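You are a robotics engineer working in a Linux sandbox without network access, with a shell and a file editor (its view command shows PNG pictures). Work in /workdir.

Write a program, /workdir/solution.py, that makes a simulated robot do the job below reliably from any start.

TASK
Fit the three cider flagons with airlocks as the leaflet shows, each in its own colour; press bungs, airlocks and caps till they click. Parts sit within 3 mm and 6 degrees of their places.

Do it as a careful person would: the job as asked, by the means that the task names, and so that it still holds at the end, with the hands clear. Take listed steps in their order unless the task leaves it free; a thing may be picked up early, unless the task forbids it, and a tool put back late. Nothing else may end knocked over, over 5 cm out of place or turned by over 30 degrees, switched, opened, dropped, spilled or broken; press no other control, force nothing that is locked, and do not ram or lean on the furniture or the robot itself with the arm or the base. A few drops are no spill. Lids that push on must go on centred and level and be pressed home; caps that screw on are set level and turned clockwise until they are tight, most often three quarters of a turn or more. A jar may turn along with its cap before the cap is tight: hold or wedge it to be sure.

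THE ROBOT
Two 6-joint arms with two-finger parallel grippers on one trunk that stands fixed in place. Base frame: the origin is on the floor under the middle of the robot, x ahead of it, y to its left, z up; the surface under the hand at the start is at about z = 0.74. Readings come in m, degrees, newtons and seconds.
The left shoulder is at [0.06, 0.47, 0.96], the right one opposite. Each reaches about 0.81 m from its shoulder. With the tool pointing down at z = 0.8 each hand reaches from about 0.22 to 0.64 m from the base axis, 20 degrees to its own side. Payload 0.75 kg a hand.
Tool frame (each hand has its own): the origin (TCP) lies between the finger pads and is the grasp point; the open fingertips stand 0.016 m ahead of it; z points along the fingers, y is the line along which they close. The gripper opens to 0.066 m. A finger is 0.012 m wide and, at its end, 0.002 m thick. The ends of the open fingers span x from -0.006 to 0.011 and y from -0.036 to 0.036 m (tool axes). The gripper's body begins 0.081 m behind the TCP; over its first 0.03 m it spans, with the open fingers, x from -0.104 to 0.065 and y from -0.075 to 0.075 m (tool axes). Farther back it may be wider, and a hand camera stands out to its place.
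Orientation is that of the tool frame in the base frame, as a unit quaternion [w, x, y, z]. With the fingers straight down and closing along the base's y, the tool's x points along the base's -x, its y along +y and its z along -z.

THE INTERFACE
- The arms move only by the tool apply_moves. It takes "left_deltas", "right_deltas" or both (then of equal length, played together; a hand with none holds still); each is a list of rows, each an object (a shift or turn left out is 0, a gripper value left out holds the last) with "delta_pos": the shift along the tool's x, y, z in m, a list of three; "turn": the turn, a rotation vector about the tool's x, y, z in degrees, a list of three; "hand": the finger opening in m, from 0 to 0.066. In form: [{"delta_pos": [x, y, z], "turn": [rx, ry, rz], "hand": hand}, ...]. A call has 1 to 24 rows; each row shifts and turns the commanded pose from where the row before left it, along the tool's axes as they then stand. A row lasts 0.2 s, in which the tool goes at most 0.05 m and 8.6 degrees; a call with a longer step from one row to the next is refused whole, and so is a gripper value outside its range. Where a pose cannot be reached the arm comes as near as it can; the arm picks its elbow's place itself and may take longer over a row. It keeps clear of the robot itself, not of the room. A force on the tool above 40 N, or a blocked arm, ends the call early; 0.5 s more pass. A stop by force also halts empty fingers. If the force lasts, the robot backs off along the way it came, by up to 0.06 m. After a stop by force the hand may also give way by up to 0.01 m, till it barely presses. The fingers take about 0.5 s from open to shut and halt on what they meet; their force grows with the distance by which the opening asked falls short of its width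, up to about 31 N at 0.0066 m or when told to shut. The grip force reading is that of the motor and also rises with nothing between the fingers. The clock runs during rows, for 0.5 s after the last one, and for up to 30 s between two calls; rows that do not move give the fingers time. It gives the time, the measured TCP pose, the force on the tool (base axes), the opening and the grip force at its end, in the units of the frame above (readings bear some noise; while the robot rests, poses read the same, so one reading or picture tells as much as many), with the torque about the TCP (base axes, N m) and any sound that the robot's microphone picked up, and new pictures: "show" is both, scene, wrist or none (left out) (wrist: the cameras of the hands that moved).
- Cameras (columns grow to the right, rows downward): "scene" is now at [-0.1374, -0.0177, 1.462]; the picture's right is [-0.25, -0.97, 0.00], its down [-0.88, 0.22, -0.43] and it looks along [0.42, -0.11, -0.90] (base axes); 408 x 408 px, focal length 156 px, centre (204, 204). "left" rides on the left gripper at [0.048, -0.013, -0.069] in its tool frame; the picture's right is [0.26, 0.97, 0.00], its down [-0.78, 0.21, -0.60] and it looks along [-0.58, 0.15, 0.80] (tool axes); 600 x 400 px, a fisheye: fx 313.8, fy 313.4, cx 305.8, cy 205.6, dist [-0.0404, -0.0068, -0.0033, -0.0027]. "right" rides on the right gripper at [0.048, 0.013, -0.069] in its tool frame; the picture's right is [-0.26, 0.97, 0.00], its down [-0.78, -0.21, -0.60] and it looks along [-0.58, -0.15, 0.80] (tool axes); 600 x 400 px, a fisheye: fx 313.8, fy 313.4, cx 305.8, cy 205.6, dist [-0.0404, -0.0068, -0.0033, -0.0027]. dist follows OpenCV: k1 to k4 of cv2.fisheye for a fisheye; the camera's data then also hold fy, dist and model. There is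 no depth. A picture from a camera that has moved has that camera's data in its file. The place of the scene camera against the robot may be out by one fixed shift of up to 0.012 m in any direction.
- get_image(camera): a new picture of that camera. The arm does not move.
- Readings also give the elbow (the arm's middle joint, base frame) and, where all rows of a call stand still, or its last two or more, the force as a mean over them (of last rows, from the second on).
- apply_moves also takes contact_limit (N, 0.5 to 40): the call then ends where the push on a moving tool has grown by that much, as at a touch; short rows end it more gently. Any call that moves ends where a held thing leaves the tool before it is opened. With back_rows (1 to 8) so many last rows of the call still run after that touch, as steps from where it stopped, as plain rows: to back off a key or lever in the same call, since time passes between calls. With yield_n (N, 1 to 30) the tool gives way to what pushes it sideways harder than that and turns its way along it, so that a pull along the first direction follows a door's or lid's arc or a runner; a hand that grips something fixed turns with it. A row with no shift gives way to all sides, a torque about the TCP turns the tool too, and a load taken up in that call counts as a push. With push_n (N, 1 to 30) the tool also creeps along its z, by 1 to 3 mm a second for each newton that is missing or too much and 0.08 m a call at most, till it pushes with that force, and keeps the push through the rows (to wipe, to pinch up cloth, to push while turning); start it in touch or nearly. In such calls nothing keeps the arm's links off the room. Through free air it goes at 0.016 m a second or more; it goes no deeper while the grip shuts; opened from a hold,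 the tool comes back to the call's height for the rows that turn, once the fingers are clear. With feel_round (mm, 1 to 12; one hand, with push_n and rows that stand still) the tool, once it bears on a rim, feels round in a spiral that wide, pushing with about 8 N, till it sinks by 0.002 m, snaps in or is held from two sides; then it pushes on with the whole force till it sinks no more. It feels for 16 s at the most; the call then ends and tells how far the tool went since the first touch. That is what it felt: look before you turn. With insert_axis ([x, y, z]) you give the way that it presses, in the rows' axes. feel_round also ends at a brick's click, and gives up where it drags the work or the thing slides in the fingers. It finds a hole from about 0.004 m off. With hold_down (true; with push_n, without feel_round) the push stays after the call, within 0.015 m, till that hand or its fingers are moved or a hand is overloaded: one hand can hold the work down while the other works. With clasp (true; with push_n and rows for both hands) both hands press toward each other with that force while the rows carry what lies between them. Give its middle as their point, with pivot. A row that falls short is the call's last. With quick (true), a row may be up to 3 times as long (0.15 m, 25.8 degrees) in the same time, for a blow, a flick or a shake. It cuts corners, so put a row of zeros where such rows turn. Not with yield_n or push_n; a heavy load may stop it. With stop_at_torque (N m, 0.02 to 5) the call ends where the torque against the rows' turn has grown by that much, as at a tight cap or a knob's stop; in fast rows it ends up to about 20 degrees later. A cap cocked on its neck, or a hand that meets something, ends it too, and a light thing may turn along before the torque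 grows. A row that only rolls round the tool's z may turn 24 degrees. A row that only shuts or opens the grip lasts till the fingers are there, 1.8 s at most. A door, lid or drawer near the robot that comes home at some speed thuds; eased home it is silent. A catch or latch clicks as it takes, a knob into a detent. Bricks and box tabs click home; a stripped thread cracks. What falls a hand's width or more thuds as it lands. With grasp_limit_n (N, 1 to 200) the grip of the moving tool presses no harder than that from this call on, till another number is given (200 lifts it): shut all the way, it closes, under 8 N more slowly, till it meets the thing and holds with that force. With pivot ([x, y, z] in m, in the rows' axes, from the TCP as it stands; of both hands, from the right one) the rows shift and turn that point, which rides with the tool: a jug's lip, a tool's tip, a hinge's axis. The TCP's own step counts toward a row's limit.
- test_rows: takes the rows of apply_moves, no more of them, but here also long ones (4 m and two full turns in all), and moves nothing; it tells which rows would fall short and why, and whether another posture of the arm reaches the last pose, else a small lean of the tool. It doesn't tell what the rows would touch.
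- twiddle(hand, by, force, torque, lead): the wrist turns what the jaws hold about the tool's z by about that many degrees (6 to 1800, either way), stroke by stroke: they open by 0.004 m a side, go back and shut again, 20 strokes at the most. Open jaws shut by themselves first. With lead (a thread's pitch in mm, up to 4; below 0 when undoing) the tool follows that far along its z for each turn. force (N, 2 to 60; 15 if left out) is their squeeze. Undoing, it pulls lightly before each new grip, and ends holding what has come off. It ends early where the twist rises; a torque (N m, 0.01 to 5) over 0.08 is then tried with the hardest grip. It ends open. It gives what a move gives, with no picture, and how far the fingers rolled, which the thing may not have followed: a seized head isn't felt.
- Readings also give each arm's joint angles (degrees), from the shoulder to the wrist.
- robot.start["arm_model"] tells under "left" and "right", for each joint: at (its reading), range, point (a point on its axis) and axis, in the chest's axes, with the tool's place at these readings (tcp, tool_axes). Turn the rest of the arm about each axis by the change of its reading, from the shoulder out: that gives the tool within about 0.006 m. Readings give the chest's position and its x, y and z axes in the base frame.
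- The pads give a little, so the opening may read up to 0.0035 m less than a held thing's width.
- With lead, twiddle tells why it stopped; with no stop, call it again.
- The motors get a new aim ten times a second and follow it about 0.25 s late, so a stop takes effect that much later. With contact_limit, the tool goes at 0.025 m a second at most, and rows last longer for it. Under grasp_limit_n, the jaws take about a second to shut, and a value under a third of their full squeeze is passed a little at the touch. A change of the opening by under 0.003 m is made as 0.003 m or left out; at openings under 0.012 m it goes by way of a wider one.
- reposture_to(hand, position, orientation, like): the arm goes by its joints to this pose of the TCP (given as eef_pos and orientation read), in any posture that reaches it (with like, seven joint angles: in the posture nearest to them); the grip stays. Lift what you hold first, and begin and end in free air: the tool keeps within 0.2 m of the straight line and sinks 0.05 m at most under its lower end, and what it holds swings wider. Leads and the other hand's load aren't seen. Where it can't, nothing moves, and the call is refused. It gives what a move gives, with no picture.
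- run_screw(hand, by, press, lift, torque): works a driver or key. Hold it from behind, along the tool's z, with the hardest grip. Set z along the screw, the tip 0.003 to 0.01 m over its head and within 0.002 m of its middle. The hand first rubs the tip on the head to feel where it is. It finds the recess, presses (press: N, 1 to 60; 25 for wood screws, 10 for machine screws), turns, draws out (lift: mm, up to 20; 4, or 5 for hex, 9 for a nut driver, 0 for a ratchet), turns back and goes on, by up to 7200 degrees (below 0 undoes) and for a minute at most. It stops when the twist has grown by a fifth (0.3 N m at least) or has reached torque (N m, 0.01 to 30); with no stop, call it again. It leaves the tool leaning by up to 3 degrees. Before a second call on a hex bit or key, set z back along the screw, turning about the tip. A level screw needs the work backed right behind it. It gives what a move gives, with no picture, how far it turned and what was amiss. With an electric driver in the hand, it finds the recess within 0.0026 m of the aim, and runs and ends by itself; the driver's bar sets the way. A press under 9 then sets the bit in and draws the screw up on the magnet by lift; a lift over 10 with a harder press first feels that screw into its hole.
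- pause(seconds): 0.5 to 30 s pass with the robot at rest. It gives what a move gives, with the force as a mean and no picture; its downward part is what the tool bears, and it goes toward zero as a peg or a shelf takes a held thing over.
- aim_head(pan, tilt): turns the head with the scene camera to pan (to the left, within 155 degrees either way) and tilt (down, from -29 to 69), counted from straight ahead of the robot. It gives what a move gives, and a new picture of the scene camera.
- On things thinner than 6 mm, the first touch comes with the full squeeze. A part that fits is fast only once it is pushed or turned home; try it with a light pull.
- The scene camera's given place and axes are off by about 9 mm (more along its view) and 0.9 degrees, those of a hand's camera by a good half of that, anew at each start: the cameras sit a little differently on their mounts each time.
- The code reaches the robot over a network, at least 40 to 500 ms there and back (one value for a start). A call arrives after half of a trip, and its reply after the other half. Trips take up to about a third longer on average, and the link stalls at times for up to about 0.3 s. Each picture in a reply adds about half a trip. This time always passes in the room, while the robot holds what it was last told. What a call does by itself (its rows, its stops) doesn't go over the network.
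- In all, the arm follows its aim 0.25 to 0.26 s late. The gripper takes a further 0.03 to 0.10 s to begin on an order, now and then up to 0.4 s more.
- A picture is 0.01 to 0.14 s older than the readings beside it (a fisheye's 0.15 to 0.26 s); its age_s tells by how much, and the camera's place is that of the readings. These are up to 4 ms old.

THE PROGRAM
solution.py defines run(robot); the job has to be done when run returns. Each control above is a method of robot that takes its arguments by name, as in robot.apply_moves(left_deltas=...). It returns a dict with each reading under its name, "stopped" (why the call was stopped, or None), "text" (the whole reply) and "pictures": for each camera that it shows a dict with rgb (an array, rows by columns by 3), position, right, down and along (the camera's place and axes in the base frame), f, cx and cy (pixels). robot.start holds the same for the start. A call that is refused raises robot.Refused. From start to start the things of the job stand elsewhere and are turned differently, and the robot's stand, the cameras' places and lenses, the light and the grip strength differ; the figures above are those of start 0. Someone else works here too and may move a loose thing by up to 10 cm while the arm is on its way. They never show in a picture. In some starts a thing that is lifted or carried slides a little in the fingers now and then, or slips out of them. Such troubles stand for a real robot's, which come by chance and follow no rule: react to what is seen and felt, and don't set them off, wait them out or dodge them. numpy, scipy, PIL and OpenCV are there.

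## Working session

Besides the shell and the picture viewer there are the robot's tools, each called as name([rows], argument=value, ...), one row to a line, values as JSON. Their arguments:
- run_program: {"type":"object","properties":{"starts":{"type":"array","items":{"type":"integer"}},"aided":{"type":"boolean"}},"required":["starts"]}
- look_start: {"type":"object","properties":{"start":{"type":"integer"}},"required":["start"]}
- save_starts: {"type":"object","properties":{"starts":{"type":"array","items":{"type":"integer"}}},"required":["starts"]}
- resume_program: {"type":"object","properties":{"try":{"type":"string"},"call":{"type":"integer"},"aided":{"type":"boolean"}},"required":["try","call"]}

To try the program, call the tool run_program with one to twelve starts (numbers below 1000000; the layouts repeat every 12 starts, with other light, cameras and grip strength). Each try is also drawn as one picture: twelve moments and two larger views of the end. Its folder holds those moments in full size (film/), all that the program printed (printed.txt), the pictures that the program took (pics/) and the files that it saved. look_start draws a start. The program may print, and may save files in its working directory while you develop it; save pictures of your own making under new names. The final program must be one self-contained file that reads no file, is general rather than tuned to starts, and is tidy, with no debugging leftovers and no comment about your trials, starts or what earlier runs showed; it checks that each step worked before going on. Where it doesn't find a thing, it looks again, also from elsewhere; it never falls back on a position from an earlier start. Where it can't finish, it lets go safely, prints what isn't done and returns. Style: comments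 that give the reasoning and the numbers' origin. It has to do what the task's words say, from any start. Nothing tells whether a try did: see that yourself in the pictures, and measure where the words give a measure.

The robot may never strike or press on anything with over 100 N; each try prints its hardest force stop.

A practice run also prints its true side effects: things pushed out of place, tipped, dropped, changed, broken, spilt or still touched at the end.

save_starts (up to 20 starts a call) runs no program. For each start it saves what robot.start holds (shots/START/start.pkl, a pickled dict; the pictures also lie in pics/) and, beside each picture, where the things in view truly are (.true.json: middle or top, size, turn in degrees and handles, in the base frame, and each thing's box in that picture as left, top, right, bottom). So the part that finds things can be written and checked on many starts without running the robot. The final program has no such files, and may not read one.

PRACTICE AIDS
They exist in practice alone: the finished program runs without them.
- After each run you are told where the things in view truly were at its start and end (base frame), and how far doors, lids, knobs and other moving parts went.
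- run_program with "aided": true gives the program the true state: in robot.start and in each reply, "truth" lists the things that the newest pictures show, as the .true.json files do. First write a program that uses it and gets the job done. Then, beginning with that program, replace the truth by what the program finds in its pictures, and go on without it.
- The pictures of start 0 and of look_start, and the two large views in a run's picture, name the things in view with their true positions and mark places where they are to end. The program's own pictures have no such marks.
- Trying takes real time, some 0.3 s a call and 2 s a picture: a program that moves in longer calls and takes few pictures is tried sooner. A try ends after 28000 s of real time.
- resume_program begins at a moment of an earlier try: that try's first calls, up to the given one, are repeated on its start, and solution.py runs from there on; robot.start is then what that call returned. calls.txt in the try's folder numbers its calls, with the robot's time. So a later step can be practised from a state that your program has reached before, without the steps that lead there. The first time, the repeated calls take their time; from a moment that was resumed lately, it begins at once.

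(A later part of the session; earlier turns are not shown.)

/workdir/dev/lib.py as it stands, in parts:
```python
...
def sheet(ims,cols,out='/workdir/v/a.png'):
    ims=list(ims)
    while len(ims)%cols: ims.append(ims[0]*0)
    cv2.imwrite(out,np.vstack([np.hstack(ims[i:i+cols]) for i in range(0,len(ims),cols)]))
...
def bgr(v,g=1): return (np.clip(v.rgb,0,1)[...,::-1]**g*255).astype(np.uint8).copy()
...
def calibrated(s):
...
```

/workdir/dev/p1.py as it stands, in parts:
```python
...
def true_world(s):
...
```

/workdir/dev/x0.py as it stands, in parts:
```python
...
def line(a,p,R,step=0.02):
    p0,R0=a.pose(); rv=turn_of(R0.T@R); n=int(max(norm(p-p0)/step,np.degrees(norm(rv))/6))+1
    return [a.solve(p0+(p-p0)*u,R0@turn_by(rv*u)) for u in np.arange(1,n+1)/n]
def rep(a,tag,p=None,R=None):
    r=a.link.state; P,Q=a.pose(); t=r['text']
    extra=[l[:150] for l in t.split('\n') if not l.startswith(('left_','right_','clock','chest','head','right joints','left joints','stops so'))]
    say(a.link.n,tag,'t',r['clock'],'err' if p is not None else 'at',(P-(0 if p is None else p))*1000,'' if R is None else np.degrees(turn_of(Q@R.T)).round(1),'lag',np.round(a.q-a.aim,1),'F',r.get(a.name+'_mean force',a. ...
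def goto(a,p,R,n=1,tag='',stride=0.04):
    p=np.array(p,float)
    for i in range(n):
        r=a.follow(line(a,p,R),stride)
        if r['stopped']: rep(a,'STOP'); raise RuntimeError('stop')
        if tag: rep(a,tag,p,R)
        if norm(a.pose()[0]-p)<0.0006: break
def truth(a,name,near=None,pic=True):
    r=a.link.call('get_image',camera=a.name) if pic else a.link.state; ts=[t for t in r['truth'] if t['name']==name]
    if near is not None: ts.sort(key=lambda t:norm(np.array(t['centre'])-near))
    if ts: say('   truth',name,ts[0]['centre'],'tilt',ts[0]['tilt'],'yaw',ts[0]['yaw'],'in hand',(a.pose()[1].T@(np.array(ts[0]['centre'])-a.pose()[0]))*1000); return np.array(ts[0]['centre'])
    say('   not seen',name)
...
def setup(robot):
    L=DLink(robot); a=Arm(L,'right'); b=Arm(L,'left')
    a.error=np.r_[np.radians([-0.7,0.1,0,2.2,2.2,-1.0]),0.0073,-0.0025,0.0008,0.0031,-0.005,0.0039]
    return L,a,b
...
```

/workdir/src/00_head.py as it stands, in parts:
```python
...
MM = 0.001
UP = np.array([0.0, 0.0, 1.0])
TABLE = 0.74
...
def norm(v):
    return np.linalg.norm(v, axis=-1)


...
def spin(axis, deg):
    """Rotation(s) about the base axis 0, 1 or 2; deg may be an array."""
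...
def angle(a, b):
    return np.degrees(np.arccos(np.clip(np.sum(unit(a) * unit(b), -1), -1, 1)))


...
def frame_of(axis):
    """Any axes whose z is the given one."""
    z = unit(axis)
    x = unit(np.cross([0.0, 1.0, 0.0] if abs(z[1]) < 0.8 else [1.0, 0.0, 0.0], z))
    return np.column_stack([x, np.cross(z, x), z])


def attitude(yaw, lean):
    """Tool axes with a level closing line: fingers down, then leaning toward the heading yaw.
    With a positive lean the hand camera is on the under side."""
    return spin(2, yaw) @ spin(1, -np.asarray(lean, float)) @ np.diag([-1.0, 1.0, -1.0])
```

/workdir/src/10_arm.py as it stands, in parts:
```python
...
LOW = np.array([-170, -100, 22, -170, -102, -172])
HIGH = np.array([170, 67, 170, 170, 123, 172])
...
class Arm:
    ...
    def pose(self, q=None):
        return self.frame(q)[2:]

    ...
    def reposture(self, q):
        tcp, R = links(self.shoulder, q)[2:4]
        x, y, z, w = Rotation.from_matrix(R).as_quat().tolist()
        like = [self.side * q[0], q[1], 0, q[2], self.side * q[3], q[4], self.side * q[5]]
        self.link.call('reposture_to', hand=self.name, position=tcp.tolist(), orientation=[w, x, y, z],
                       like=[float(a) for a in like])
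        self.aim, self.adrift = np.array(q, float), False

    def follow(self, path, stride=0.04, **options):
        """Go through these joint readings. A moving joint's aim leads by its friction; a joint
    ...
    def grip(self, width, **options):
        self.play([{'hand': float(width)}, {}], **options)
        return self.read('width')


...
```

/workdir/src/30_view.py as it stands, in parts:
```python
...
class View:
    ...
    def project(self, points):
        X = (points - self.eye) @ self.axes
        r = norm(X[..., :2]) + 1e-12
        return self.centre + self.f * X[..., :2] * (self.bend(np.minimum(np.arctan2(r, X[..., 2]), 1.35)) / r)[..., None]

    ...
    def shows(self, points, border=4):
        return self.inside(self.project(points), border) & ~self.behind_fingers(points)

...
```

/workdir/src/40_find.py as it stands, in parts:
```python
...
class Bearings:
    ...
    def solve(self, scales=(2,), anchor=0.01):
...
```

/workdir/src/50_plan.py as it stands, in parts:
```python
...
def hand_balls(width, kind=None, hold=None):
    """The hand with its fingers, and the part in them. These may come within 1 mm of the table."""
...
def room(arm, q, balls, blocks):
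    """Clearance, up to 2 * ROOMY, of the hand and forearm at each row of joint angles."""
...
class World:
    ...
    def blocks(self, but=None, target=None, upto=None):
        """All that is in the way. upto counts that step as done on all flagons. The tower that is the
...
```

```bash
cd /workdir; cat > dev/p3.py <<'E'
from p1 import *
import lib
lib.HIGH[1]=float(sys.argv[1])
def best(W,p,variants):
    out=(-1,'')
    for st,ov,w in variants:
        R=attitude(0,BETAS); H=Hold(st*MM*UP-R@[PAD,0,TIP-ov*MM],R); turned=frame_of(p.axis)@spin(2,np.arange(0,360,5.)); RR,tcp=turned@H.R[:,None],p.pos+np.einsum('rij,hj->hri',turned,H.tcp)
        for a in W.arms:
            q=a.solve(tcp,RR); ok=(q>LOW).all(-1)&(q<lib.HIGH).all(-1)&(q[...,4]>8)&(RR[...,2,2]<.3)
            if ok.any():
                g=room(a,q[ok],hand_balls(w*MM),W.blocks(p)); i=g.argmax(); R=RR[ok][i]
                out=max(out,(g[i],f"{a.name[0]}{'s' if st<-20 else ''} q2 {q[ok][i][1]:.0f} q5 {q[ok][i][4]:.0f} tilt {angle(R[:,2],-UP):.0f}"))
    return out
VAR={'ring':[(1.5,3.5,64)],'bung':[(6.5,4,46)],'cap':[(4,5,50)],'bell':[(14,5,32)],'airlock':[(16,6,44),(6,6,44),(27,6,44),(-26,4,20)]}
for s,name in [(1,'red bung'),(3,'green airlock'),(3,'white bell'),(3,'green cap'),(4,'purple airlock'),(6,'red airlock'),(6,'purple cap'),(7,'purple ring'),(7,'green airlock'),(9,'purple airlock'),(10,'purple ring')]:
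    W=true_world(s); p=max((p for p in W.parts if p.name==name),key=lambda p:p.pos[0]); r0=W.row.copy(); W.parts=[x for x in W.parts if x.pos[0]>r0[0]]; o=[]
    for dx in(0,20,40,60,80,100,130):
        W.row=r0-[dx*MM,0,0]; g,t=best(W,p,VAR[p.kind]); o.append('%d:%.0f'%(dx,g*1000)+(f'({t})' if dx in(0,100) else ''))
    print(s,name,*o)
E
python dev/p3.py 69.5 > /tmp/a & python dev/p3.py 67 >/tmp/b; wait; cat /tmp/a; echo; cat /tmp/b
```

```text
1 red bung 0:7(r q2 67 q5 70 tilt 25) 20:21 40:23 60:23 80:23 100:23(r q2 66 q5 69 tilt 10) 130:23
3 green airlock 0:13(rs q2 69 q5 34 tilt 40) 20:13 40:13 60:13 80:13 100:13(rs q2 69 q5 34 tilt 40) 130:13
3 white bell 0:-2(l q2 68 q5 71 tilt 15) 20:9 40:22 60:37 80:37 100:37(l q2 69 q5 72 tilt 15) 130:37
3 green cap 0:-23(r q2 68 q5 26 tilt 45) 20:-17 40:-5 60:9 80:17 100:17(r q2 65 q5 14 tilt 50) 130:17
4 purple airlock 0:-26(ls q2 69 q5 31 tilt 41) 20:-13 40:1 60:10 80:19 100:19(ls q2 69 q5 31 tilt 45) 130:19
6 red airlock 0:-7(l q2 67 q5 47 tilt 38) 20:4 40:11 60:17 80:19 100:19(ls q2 66 q5 32 tilt 40) 130:19
6 purple cap 0:2(r q2 66 q5 66 tilt 30) 20:13 40:18 60:18 80:18 100:18(r q2 68 q5 72 tilt 10) 130:18
7 purple ring 0:-24(r q2 67 q5 22 tilt 45) 20:-10 40:5 60:10 80:10 100:10(r q2 67 q5 22 tilt 45) 130:10
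7 green airlock 0:4(r q2 36 q5 27 tilt 41) 20:4 40:4 60:4 80:6 100:7(rs q2 68 q5 93 tilt 20) 130:7
9 purple airlock 0:-10(rs q2 68 q5 39 tilt 48) 20:3 40:15 60:15 80:15 100:15(rs q2 66 q5 37 tilt 35) 130:15
10 purple ring 0:-7(l q2 69 q5 44 tilt 40) 20:3 40:10 60:10 80:10 100:10(l q2 68 q5 44 tilt 30) 130:10

1 red bung 0:7(r q2 67 q5 70 tilt 25) 20:21 40:23 60:23 80:23 100:23(r q2 66 q5 69 tilt 10) 130:23
3 green airlock 0:11(rs q2 67 q5 29 tilt 41) 20:11 40:11 60:11 80:11 100:11(rs q2 67 q5 29 tilt 41) 130:11
3 white bell 0:-2(l q2 62 q5 60 tilt 20) 20:9 40:22 60:37 80:37 100:37(l q2 64 q5 65 tilt 15) 130:37
3 green cap 0:-31(r q2 66 q5 18 tilt 50) 20:-23 40:-11 60:3 80:17 100:17(r q2 65 q5 14 tilt 50) 130:17
4 purple airlock 0:-33(ls q2 66 q5 22 tilt 46) 20:-26 40:-14 60:5 80:19 100:19(ls q2 67 q5 24 tilt 50) 130:19
6 red airlock 0:-10(rs q2 64 q5 46 tilt 30) 20:4 40:11 60:16 80:19 100:19(ls q2 66 q5 32 tilt 40) 130:19
6 purple cap 0:2(r q2 66 q5 66 tilt 30) 20:10 40:17 60:18 80:18 100:18(r q2 64 q5 66 tilt 10) 130:18
7 purple ring 0:-29(r q2 66 q5 12 tilt 50) 20:-18 40:-3 60:6 80:10 100:10(r q2 67 q5 18 tilt 50) 130:10
7 green airlock 0:4(r q2 36 q5 27 tilt 41) 20:4 40:4 60:4 80:5 100:6(rs q2 58 q5 77 tilt 16) 130:7
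9 purple airlock 0:-15(rs q2 66 q5 32 tilt 47) 20:0 40:13 60:15 80:15 100:15(rs q2 66 q5 37 tilt 35) 130:15
10 purple ring 0:-9(l q2 66 q5 39 tilt 40) 20:3 40:10 60:10 80:10 100:10(l q2 66 q5 38 tilt 35) 130:10
```

```bash
cd /workdir; cat > dev/w3.py <<'E'
from lib import *
ims=[]
for s in (3,5,9,10):
    arms,V,S,T=calibrated(s); tr={t['name']:t for t in T}; c=tr['flagon carrier']['centre']; C=np.r_[c[:2],TABLE]; Rz=spin(2,tr['flagon carrier']['yaw']+90)
    L=sorted([v for v in V if v.shows(np.array([C+[-.058,y,.04] for y in(-.1,0,.1)]),10).all()],key=lambda v:norm(v.eye-C))
    for v in L[:1]+[v for v in V if v.shows(np.array([C+[x,y,.06] for y in(-.17,-.1) for x in(-.058,.058)]),10).all()][:1]:
        im=cv2.resize(bgr(v,.7),None,fx=2.5,fy=2.5,interpolation=cv2.INTER_CUBIC); t=np.linspace(0,1,30)[:,None]
        for a,b in [((-58,-175,40),(-58,175,40)),((-50,-175,40),(-50,175,40)),((-58,-175,0),(-58,175,0)),((58,-175,40),(58,175,40))]+[((-58,y,60),(58,y,60)) for y in(-175,-165,165,175)]:
            for u in v.project(C+(np.array(a)*(1-t)+np.array(b)*t)*MM@Rz.T): cv2.circle(im,tuple(((u+.5)*2.5-.5).astype(int).tolist()),1,(0,255,255),-1)
        u=(v.project(C+.04*UP)*2.5).astype(int); x=np.clip(u[0]-400,0,700); y=np.clip(u[1]-260,0,480); ims.append(im[y:y+520,x:x+800])
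sheet(ims[:4],2)
E
python dev/w3.py
```

```text
(no output)
```

View /workdir/v/a.png

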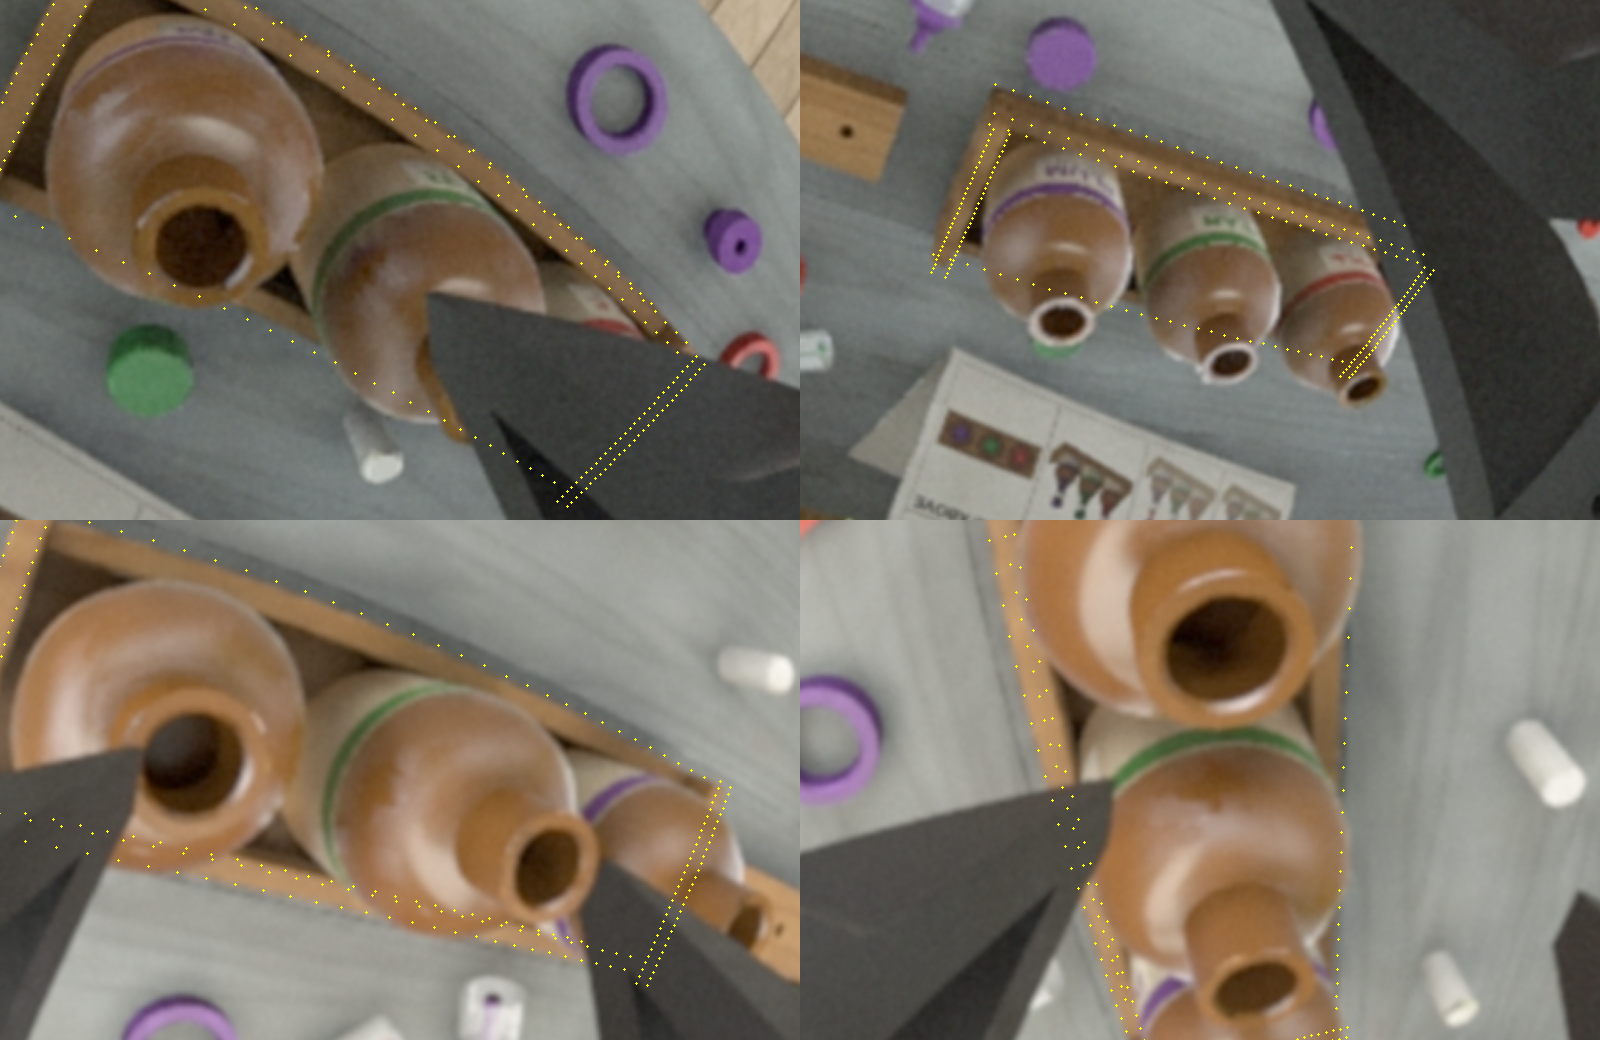

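```bash
cd /workdir; cat > dev/x9.py <<'E'
def run(robot):
    L,a,b=setup(robot)
    try:
        a.reposture(a.q+np.array([0,-5,0,0,0,0]))
        for yaw,lean in((0,10),(90,0)):
            c=truth(a,'flagon carrier') if yaw else np.array([.4,-.3,0])
            R=attitude(yaw,lean); p=np.r_[c[:2],.866]-R@[.0025,0,.005]
            a.follow([a.solve(np.r_[p[:2],1.0],R)]); goto(a,p+.04*UP,R,2); goto(a,p,R,2,'at',.01); truth(a,'flagon carrier')
            a.grip(0); rep(a,'shut'); truth(a,'flagon carrier')
            for dx in(10,20,30,40,25,10,-5,-20,-10,0):
                r=a.follow(line(a,p+[dx*MM,0,0],R),.01); rep(a,'dx%d'%dx,p+[dx*MM,0,0],R); truth(a,'flagon carrier')
                t=[t for t in L.log[-1]['truth'] if t['name']=='flagon carrier']
                if r['stopped'] or (t and t[0]['tilt']>12): break
            goto(a,a.pose()[0],R); a.grip(.066); truth(a,'flagon carrier'); goto(a,np.r_[p[:2],1.0],R)
    finally: pickle.dump(L.log,open('log.pkl','wb'))
E
cat src/00_head.py src/10_arm.py dev/x0.py dev/x9.py > solution.py
```

```text
(no output)
```

run_program(starts=[0], aided=true)

```text
start 0: the program ran to its end; ended at 38 s after 36 calls; force stops 2, the hardest at 40 N; side effects: none; picture: runs/019_start0/film.png
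truly, at the start (base frame, m): red neck ring middle [0.33, -0.066, 0.746], turned 128.0 degrees; float bell middle [0.3, -0.524, 0.761], turned 119.0 degrees; green neck ring middle [0.528, 0.039, 0.746], turned -149.0 degrees; float bell middle [0.256, -0.506, 0.761], turned -14.0 degrees; purple neck ring middle [0.263, -0.424, 0.746], turned -10.0 degrees; float bell middle [0.516, -0.701, 0.761], turned 3.0 degrees; red bung middle [0.499, -0.054, 0.753], turned -123.0 degrees; red airlock middle [0.528, -0.306, 0.757], turned -53.0 degrees; red dust cap middle [0.292, -0.618, 0.751], turned -7.0 degrees; green bung middle [0.569, -0.221, 0.753], turned 10.0 degrees; green airlock middle [0.514, -0.599, 0.757], turned -160.0 degrees; green dust cap middle [0.592, -0.408, 0.751], turned -29.0 degrees; purple bung middle [0.34, 0.169, 0.753], turned 45.0 degrees; purple airlock middle [0.46, -0.725, 0.757], turned -94.0 degrees; purple dust cap middle [0.298, -0.172, 0.751], turned -130.0 degrees; flagon carrier middle [0.4, -0.3, 0.81], turned -90.0 degrees
truly, at the end (base frame, m): red neck ring middle [0.33, -0.066, 0.746], turned 128.0 degrees; float bell middle [0.3, -0.524, 0.761], turned 119.0 degrees; green neck ring middle [0.528, 0.039, 0.746], turned -149.0 degrees; float bell middle [0.256, -0.506, 0.761], turned -14.0 degrees; purple neck ring middle [0.263, -0.424, 0.746], turned -10.0 degrees; float bell middle [0.516, -0.701, 0.761], turned 3.0 degrees; red bung middle [0.499, -0.054, 0.753], turned -123.0 degrees; red airlock middle [0.528, -0.306, 0.757], turned -53.0 degrees; red dust cap middle [0.292, -0.618, 0.751], turned -7.0 degrees; green bung middle [0.569, -0.221, 0.753], turned 10.0 degrees; green airlock middle [0.514, -0.599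, 0.757], turned -160.0 degrees; green dust cap middle [0.592, -0.408, 0.751], turned -29.0 degrees; purple bung middle [0.34, 0.169, 0.753], turned 45.0 degrees; purple airlock middle [0.46, -0.725, 0.757], turned -94.0 degrees; purple dust cap middle [0.298, -0.172, 0.751], turned -130.0 degrees; flagon carrier middle [0.401, -0.3, 0.81], turned -90.0 degrees
```

```bash
cd /workdir; cat runs/019_start0/log.txt | cut -c1-170 | sed 's/lag \[[^]]*\]//; s/in hand.*//' | paste - - | cut -c1-230
```

```text
5 at t 7.8 err [-0.53  0.43  0.63] [ 0.1 -0.4 -0.1]  F [3.1, 0.0, 4.6] w 0.0661 0.0	6 at t 8.8 err [-0.17  0.98  1.  ] [0.2 0.1 0.2]  F [-9.0, -4.5, -0.3] w 0.0661 0.0
   truth flagon carrier [0.4, -0.3, 0.81] tilt 0 yaw -90.0 	8 shut t 10.4 at [ 401.62 -298.9   872.47]   F [-7.78, -3.08, 0.02] w 0.0358 30.9
   truth flagon carrier [0.4, -0.3, 0.81] tilt 0 yaw -90.0 	10 dx10 t 11.8 err [-7.97  0.76 -0.04] [-0.2  1.1  0.3]  F [-23.5, -7.6, 6.6] w 0.0358 30.6
   truth flagon carrier [0.4, -0.3, 0.81] tilt 0 yaw -90.0 	12 dx20 t 13.1 err [-16.8    1.26   0.56] [-0.4  2.4  0.8]  F [-3.7, -0.8, 4.9] w 0.0356 31.3 stopped in row 3 (right hand): the force on the tool 
   truth flagon carrier [0.4, -0.3, 0.81] tilt 0 yaw -90.0 	   truth flagon carrier [0.4, -0.3, 0.81] tilt 0 yaw -90.0 
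   truth flagon carrier [0.4, -0.3, 0.81] tilt 0 yaw -90.0 	22 at t 26.3 err [ 4.99 -0.48  5.16] [ 0.7 -1.8 -0.1]  F [0.2, 1.3, 3.5] w 0.0658 0.0
23 at t 27.3 err [5.78 0.41 5.57] [ 0.7 -1.8 -0. ]  F [-8.4, -6.0, 0.4] w 0.0658 0.1	   truth flagon carrier [0.4, -0.3, 0.81] tilt 0 yaw -90.0 
25 shut t 28.7 at [ 400.54 -296.38  874.68]   F [-11.65, -4.51, 6.32] w 0.0358 31.0	   truth flagon carrier [0.401, -0.3, 0.81] tilt 0 yaw -90.0 
27 dx10 t 30.1 err [-7.4   1.08  4.23] [0.2 0.5 0.2]  F [-33.9, -11.6, 9.5] w 0.0358 31.1	   truth flagon carrier [0.402, -0.3, 0.811] tilt 1 yaw -90.0 
29 dx20 t 31.4 err [-8.32  1.48  6.37] [ 0.1  0.6 -0.2]  F [-34.2, -12.0, 13.0] w 0.0367 31.1	   truth flagon carrier [0.407, -0.3, 0.815] tilt 5 yaw -90.0 
31 dx30 t 32.7 err [-19.35   2.35   4.33] [-0.2  2.2  0.6]  F [-8.9, -0.5, 3.0] w 0.0361 31.0 stopped in row 3 (right hand): the force on the tool 	   truth flagon carrier [0.406, -0.3, 0.814] tilt 4 yaw -90.0 
   truth flagon carrier [0.401, -0.3, 0.81] tilt 0 yaw -90.0 	
```

```bash
cd /workdir; cat > dev/x9.py <<'E'
def run(robot):
    L,a,b=setup(robot)
    try:
        a.reposture(a.q+np.array([0,-5,0,0,0,0]))
        R=attitude(0,25); p=np.array([.365,-.469,.785])-R@[.0025,0,.012]; piv=np.array([.4,-.125,0])
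        a.grip(.03); a.follow([a.solve(p-.2*R[:,2],R)]); goto(a,p-.06*R[:,2],R,2); truth(a,'flagon carrier'); goto(a,p,R,2,'at',.01); truth(a,'flagon carrier')
        a.grip(0); rep(a,'shut'); truth(a,'flagon carrier')
        for dx in(5,10,14,18,22,26,32,40,50,60,70,55,40,30,20,10,0,-10,-20):
            Z=spin(2,np.degrees(dx/345)); g=piv+Z@(p-piv)
            r=a.follow([a.solve(g,Z@R)],.01); rep(a,'dx%d'%dx,g,Z@R); truth(a,'flagon carrier')
            t=[t for t in L.log[-1]['truth'] if t['name']=='flagon carrier']
            if r['stopped'] or (t and t[0]['tilt']>12): break
        P,Q=a.pose(); goto(a,P,Q); a.grip(.03); truth(a,'flagon carrier'); goto(a,P-.12*Q[:,2],Q)
    finally: pickle.dump(L.log,open('log.pkl','wb'))
E
cat src/00_head.py src/10_arm.py dev/x0.py dev/x9.py > solution.py
```

```text
(no output)
```

run_program(starts=[0], aided=true)

```text
start 0: the program ran to its end; ended at 66 s after 55 calls; force stops 0; side effects: none; picture: runs/020_start0/film.png
truly, at the start (base frame, m): red neck ring middle [0.33, -0.066, 0.746], turned 128.0 degrees; float bell middle [0.3, -0.524, 0.761], turned 119.0 degrees; green neck ring middle [0.528, 0.039, 0.746], turned -149.0 degrees; float bell middle [0.256, -0.506, 0.761], turned -14.0 degrees; purple neck ring middle [0.263, -0.424, 0.746], turned -10.0 degrees; float bell middle [0.516, -0.701, 0.761], turned 3.0 degrees; red bung middle [0.499, -0.054, 0.753], turned -123.0 degrees; red airlock middle [0.528, -0.306, 0.757], turned -53.0 degrees; red dust cap middle [0.292, -0.618, 0.751], turned -7.0 degrees; green bung middle [0.569, -0.221, 0.753], turned 10.0 degrees; green airlock middle [0.514, -0.599, 0.757], turned -160.0 degrees; green dust cap middle [0.592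, -0.408, 0.751], turned -29.0 degrees; purple bung middle [0.34, 0.169, 0.753], turned 45.0 degrees; purple airlock middle [0.46, -0.725, 0.757], turned -94.0 degrees; purple dust cap middle [0.298, -0.172, 0.751], turned -130.0 degrees; flagon carrier middle [0.4, -0.3, 0.81], turned -90.0 degrees
truly, at the end (base frame, m): red neck ring middle [0.33, -0.066, 0.746], turned 128.0 degrees; float bell middle [0.3, -0.524, 0.761], turned 119.0 degrees; green neck ring middle [0.528, 0.039, 0.746], turned -149.0 degrees; float bell middle [0.256, -0.506, 0.761], turned -14.0 degrees; purple neck ring middle [0.263, -0.424, 0.746], turned -10.0 degrees; float bell middle [0.516, -0.701, 0.761], turned 3.0 degrees; red bung middle [0.499, -0.054, 0.753], turned -123.0 degrees; red airlock middle [0.53, -0.304, 0.757], turned 37.0 degrees; red dust cap middle [0.292, -0.618, 0.751], turned -7.0 degrees; green bung middle [0.569, -0.221, 0.753], turned 10.0 degrees; green airlock middle [0.514, -0.599, 0.757], turned -160.0 degrees; green dust cap middle [0.592, -0.408, 0.751], turned -29.0 degrees; purple bung middle [0.34, 0.169, 0.753], turned 45.0 degrees; purple airlock middle [0.46, -0.725, 0.757], turned -94.0 degrees; purple dust cap middle [0.298, -0.172, 0.751], turned -130.0 degrees; flagon carrier middle [0.389, -0.289, 0.81], turned -94.0 degrees
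```

```bash
cd /workdir; cat runs/020_start0/log.txt | cut -c1-190 | sed 's/lag \[[^]]*\]//; s/in hand.*//; s/truth flagon carrier//' | paste - - | cut -c1-230
```

```text
   not seen flagon carrier	7 at t 13.3 err [-13.15   0.59  -5.23] [ 0.2  3.9 -0.1]  F [-5.6, 0.3, 2.7] w 0.03 0.1
8 at t 14.3 err [-13.06   0.6   -5.22] [ 0.1  3.9 -0.1]  F [-5.88, 0.16, 2.98] w 0.03 0.1	   not seen flagon carrier
10 shut t 15.7 at [ 348.86 -471.03  791.24]   F [-4.94, -5.72, 0.59] w 0.0118 31.3	   not seen flagon carrier
12 dx5 t 17.3 err [-17.85  -1.64  -6.44] [-0.2  5.1 -0.8]  F [-17.4, 1.1, 12.7] w 0.0118 31.5	   not seen flagon carrier
15 dx10 t 26.1 err [-12.63   2.58  -7.1 ] [0.8 3.9 0.6]  F [-11.5, 8.9, 0.4] w 0.012 31.1	   not seen flagon carrier
17 dx14 t 27.9 err [-13.17  -0.06  -7.12] [0.1 3.9 0.1]  F [-8.4, 9.3, -6.4] w 0.0118 31.2	   not seen flagon carrier
19 dx18 t 29.4 err [-14.28  -0.47  -7.15] [-0.1  3.7 -0.2]  F [-27.5, 5.3, 12.4] w 0.0118 30.8	   not seen flagon carrier
21 dx22 t 30.8 err [-13.48  -0.81  -7.66] [-0.5  3.5 -0.2]  F [-26.2, 5.1, 12.8] w 0.0118 30.1	   not seen flagon carrier
23 dx26 t 32.0 err [-9.9  -1.73 -6.74] [-1.   2.7 -0.1]  F [-13.9, 2.0, -3.4] w 0.012 31.4	   not seen flagon carrier
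25 dx32 t 33.0 err [-15.52  -1.67  -6.64] [-1.1  2.7 -1. ]  F [-13.0, 2.1, -4.7] w 0.012 31.4 right hand out of reach, approached as far as the arm c	   not seen flagon carrier
27 dx40 t 34.5 err [-13.55  -3.73  -6.1 ] [-1.6  2.3 -1. ]  F [-11.7, 0.7, -7.9] w 0.012 30.8	   not seen flagon carrier
29 dx50 t 35.8 err [-11.88  -4.98  -5.38] [-1.2  2.  -0.7]  F [-11.0, -1.2, -5.9] w 0.012 31.0	   not seen flagon carrier
31 dx60 t 37.2 err [-10.4   -5.83  -4.83] [-0.9  0.9 -0.7]  F [-10.6, -5.9, -4.5] w 0.012 31.1	   not seen flagon carrier
33 dx70 t 38.6 err [-9.31 -6.06 -4.68] [-0.8  0.9 -0.5]  F [-10.4, -7.5, -4.6] w 0.012 30.5	   not seen flagon carrier
35 dx55 t 40.0 err [-7.47 -3.34 -4.67] [-1.2  0.9 -0.4]  F [14.7, -1.9, -16.6] w 0.012 31.4	   not seen flagon carrier
37 dx40 t 41.4 err [-6.87 -0.75 -4.42] [-1.3  0.8 -0.2]  F [15.3, -1.0, -14.1] w 0.012 31.2	   not seen flagon carrier
39 dx30 t 42.8 err [-9.81  0.81 -4.3 ] [-0.5  1.4 -0.2]  F [16.5, 3.9, -14.6] w 0.0118 31.3	   not seen flagon carrier
41 dx20 t 44.3 err [-9.74  1.42 -4.19] [-0.7  1.2  0.1]  F [16.3, 4.7, -15.0] w 0.0118 31.1	   not seen flagon carrier
43 dx10 t 46.8 err [-9.22  2.71 -3.4 ] [0.1 1.4 0.2]  F [17.1, 1.9, -10.9] w 0.0118 31.0	   not seen flagon carrier
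46 dx0 t 55.1 err [-10.53   5.27  -3.88] [1.3 2.3 0.1]  F [16.2, -6.9, -8.5] w 0.012 30.7	   not seen flagon carrier
48 dx-10 t 56.5 err [-12.02   7.37  -4.09] [1.9 2.8 0.3]  F [16.5, -4.9, -9.9] w 0.012 31.0	   not seen flagon carrier
50 dx-20 t 57.7 err [-12.35   9.09  -4.34] [2.3 2.9 0.3]  F [16.5, -1.1, -10.5] w 0.012 30.7	    [0.391, -0.292, 0.81] tilt 0 yaw -93.0 
    [0.389, -0.289, 0.81] tilt 0 yaw -94.0 	
```

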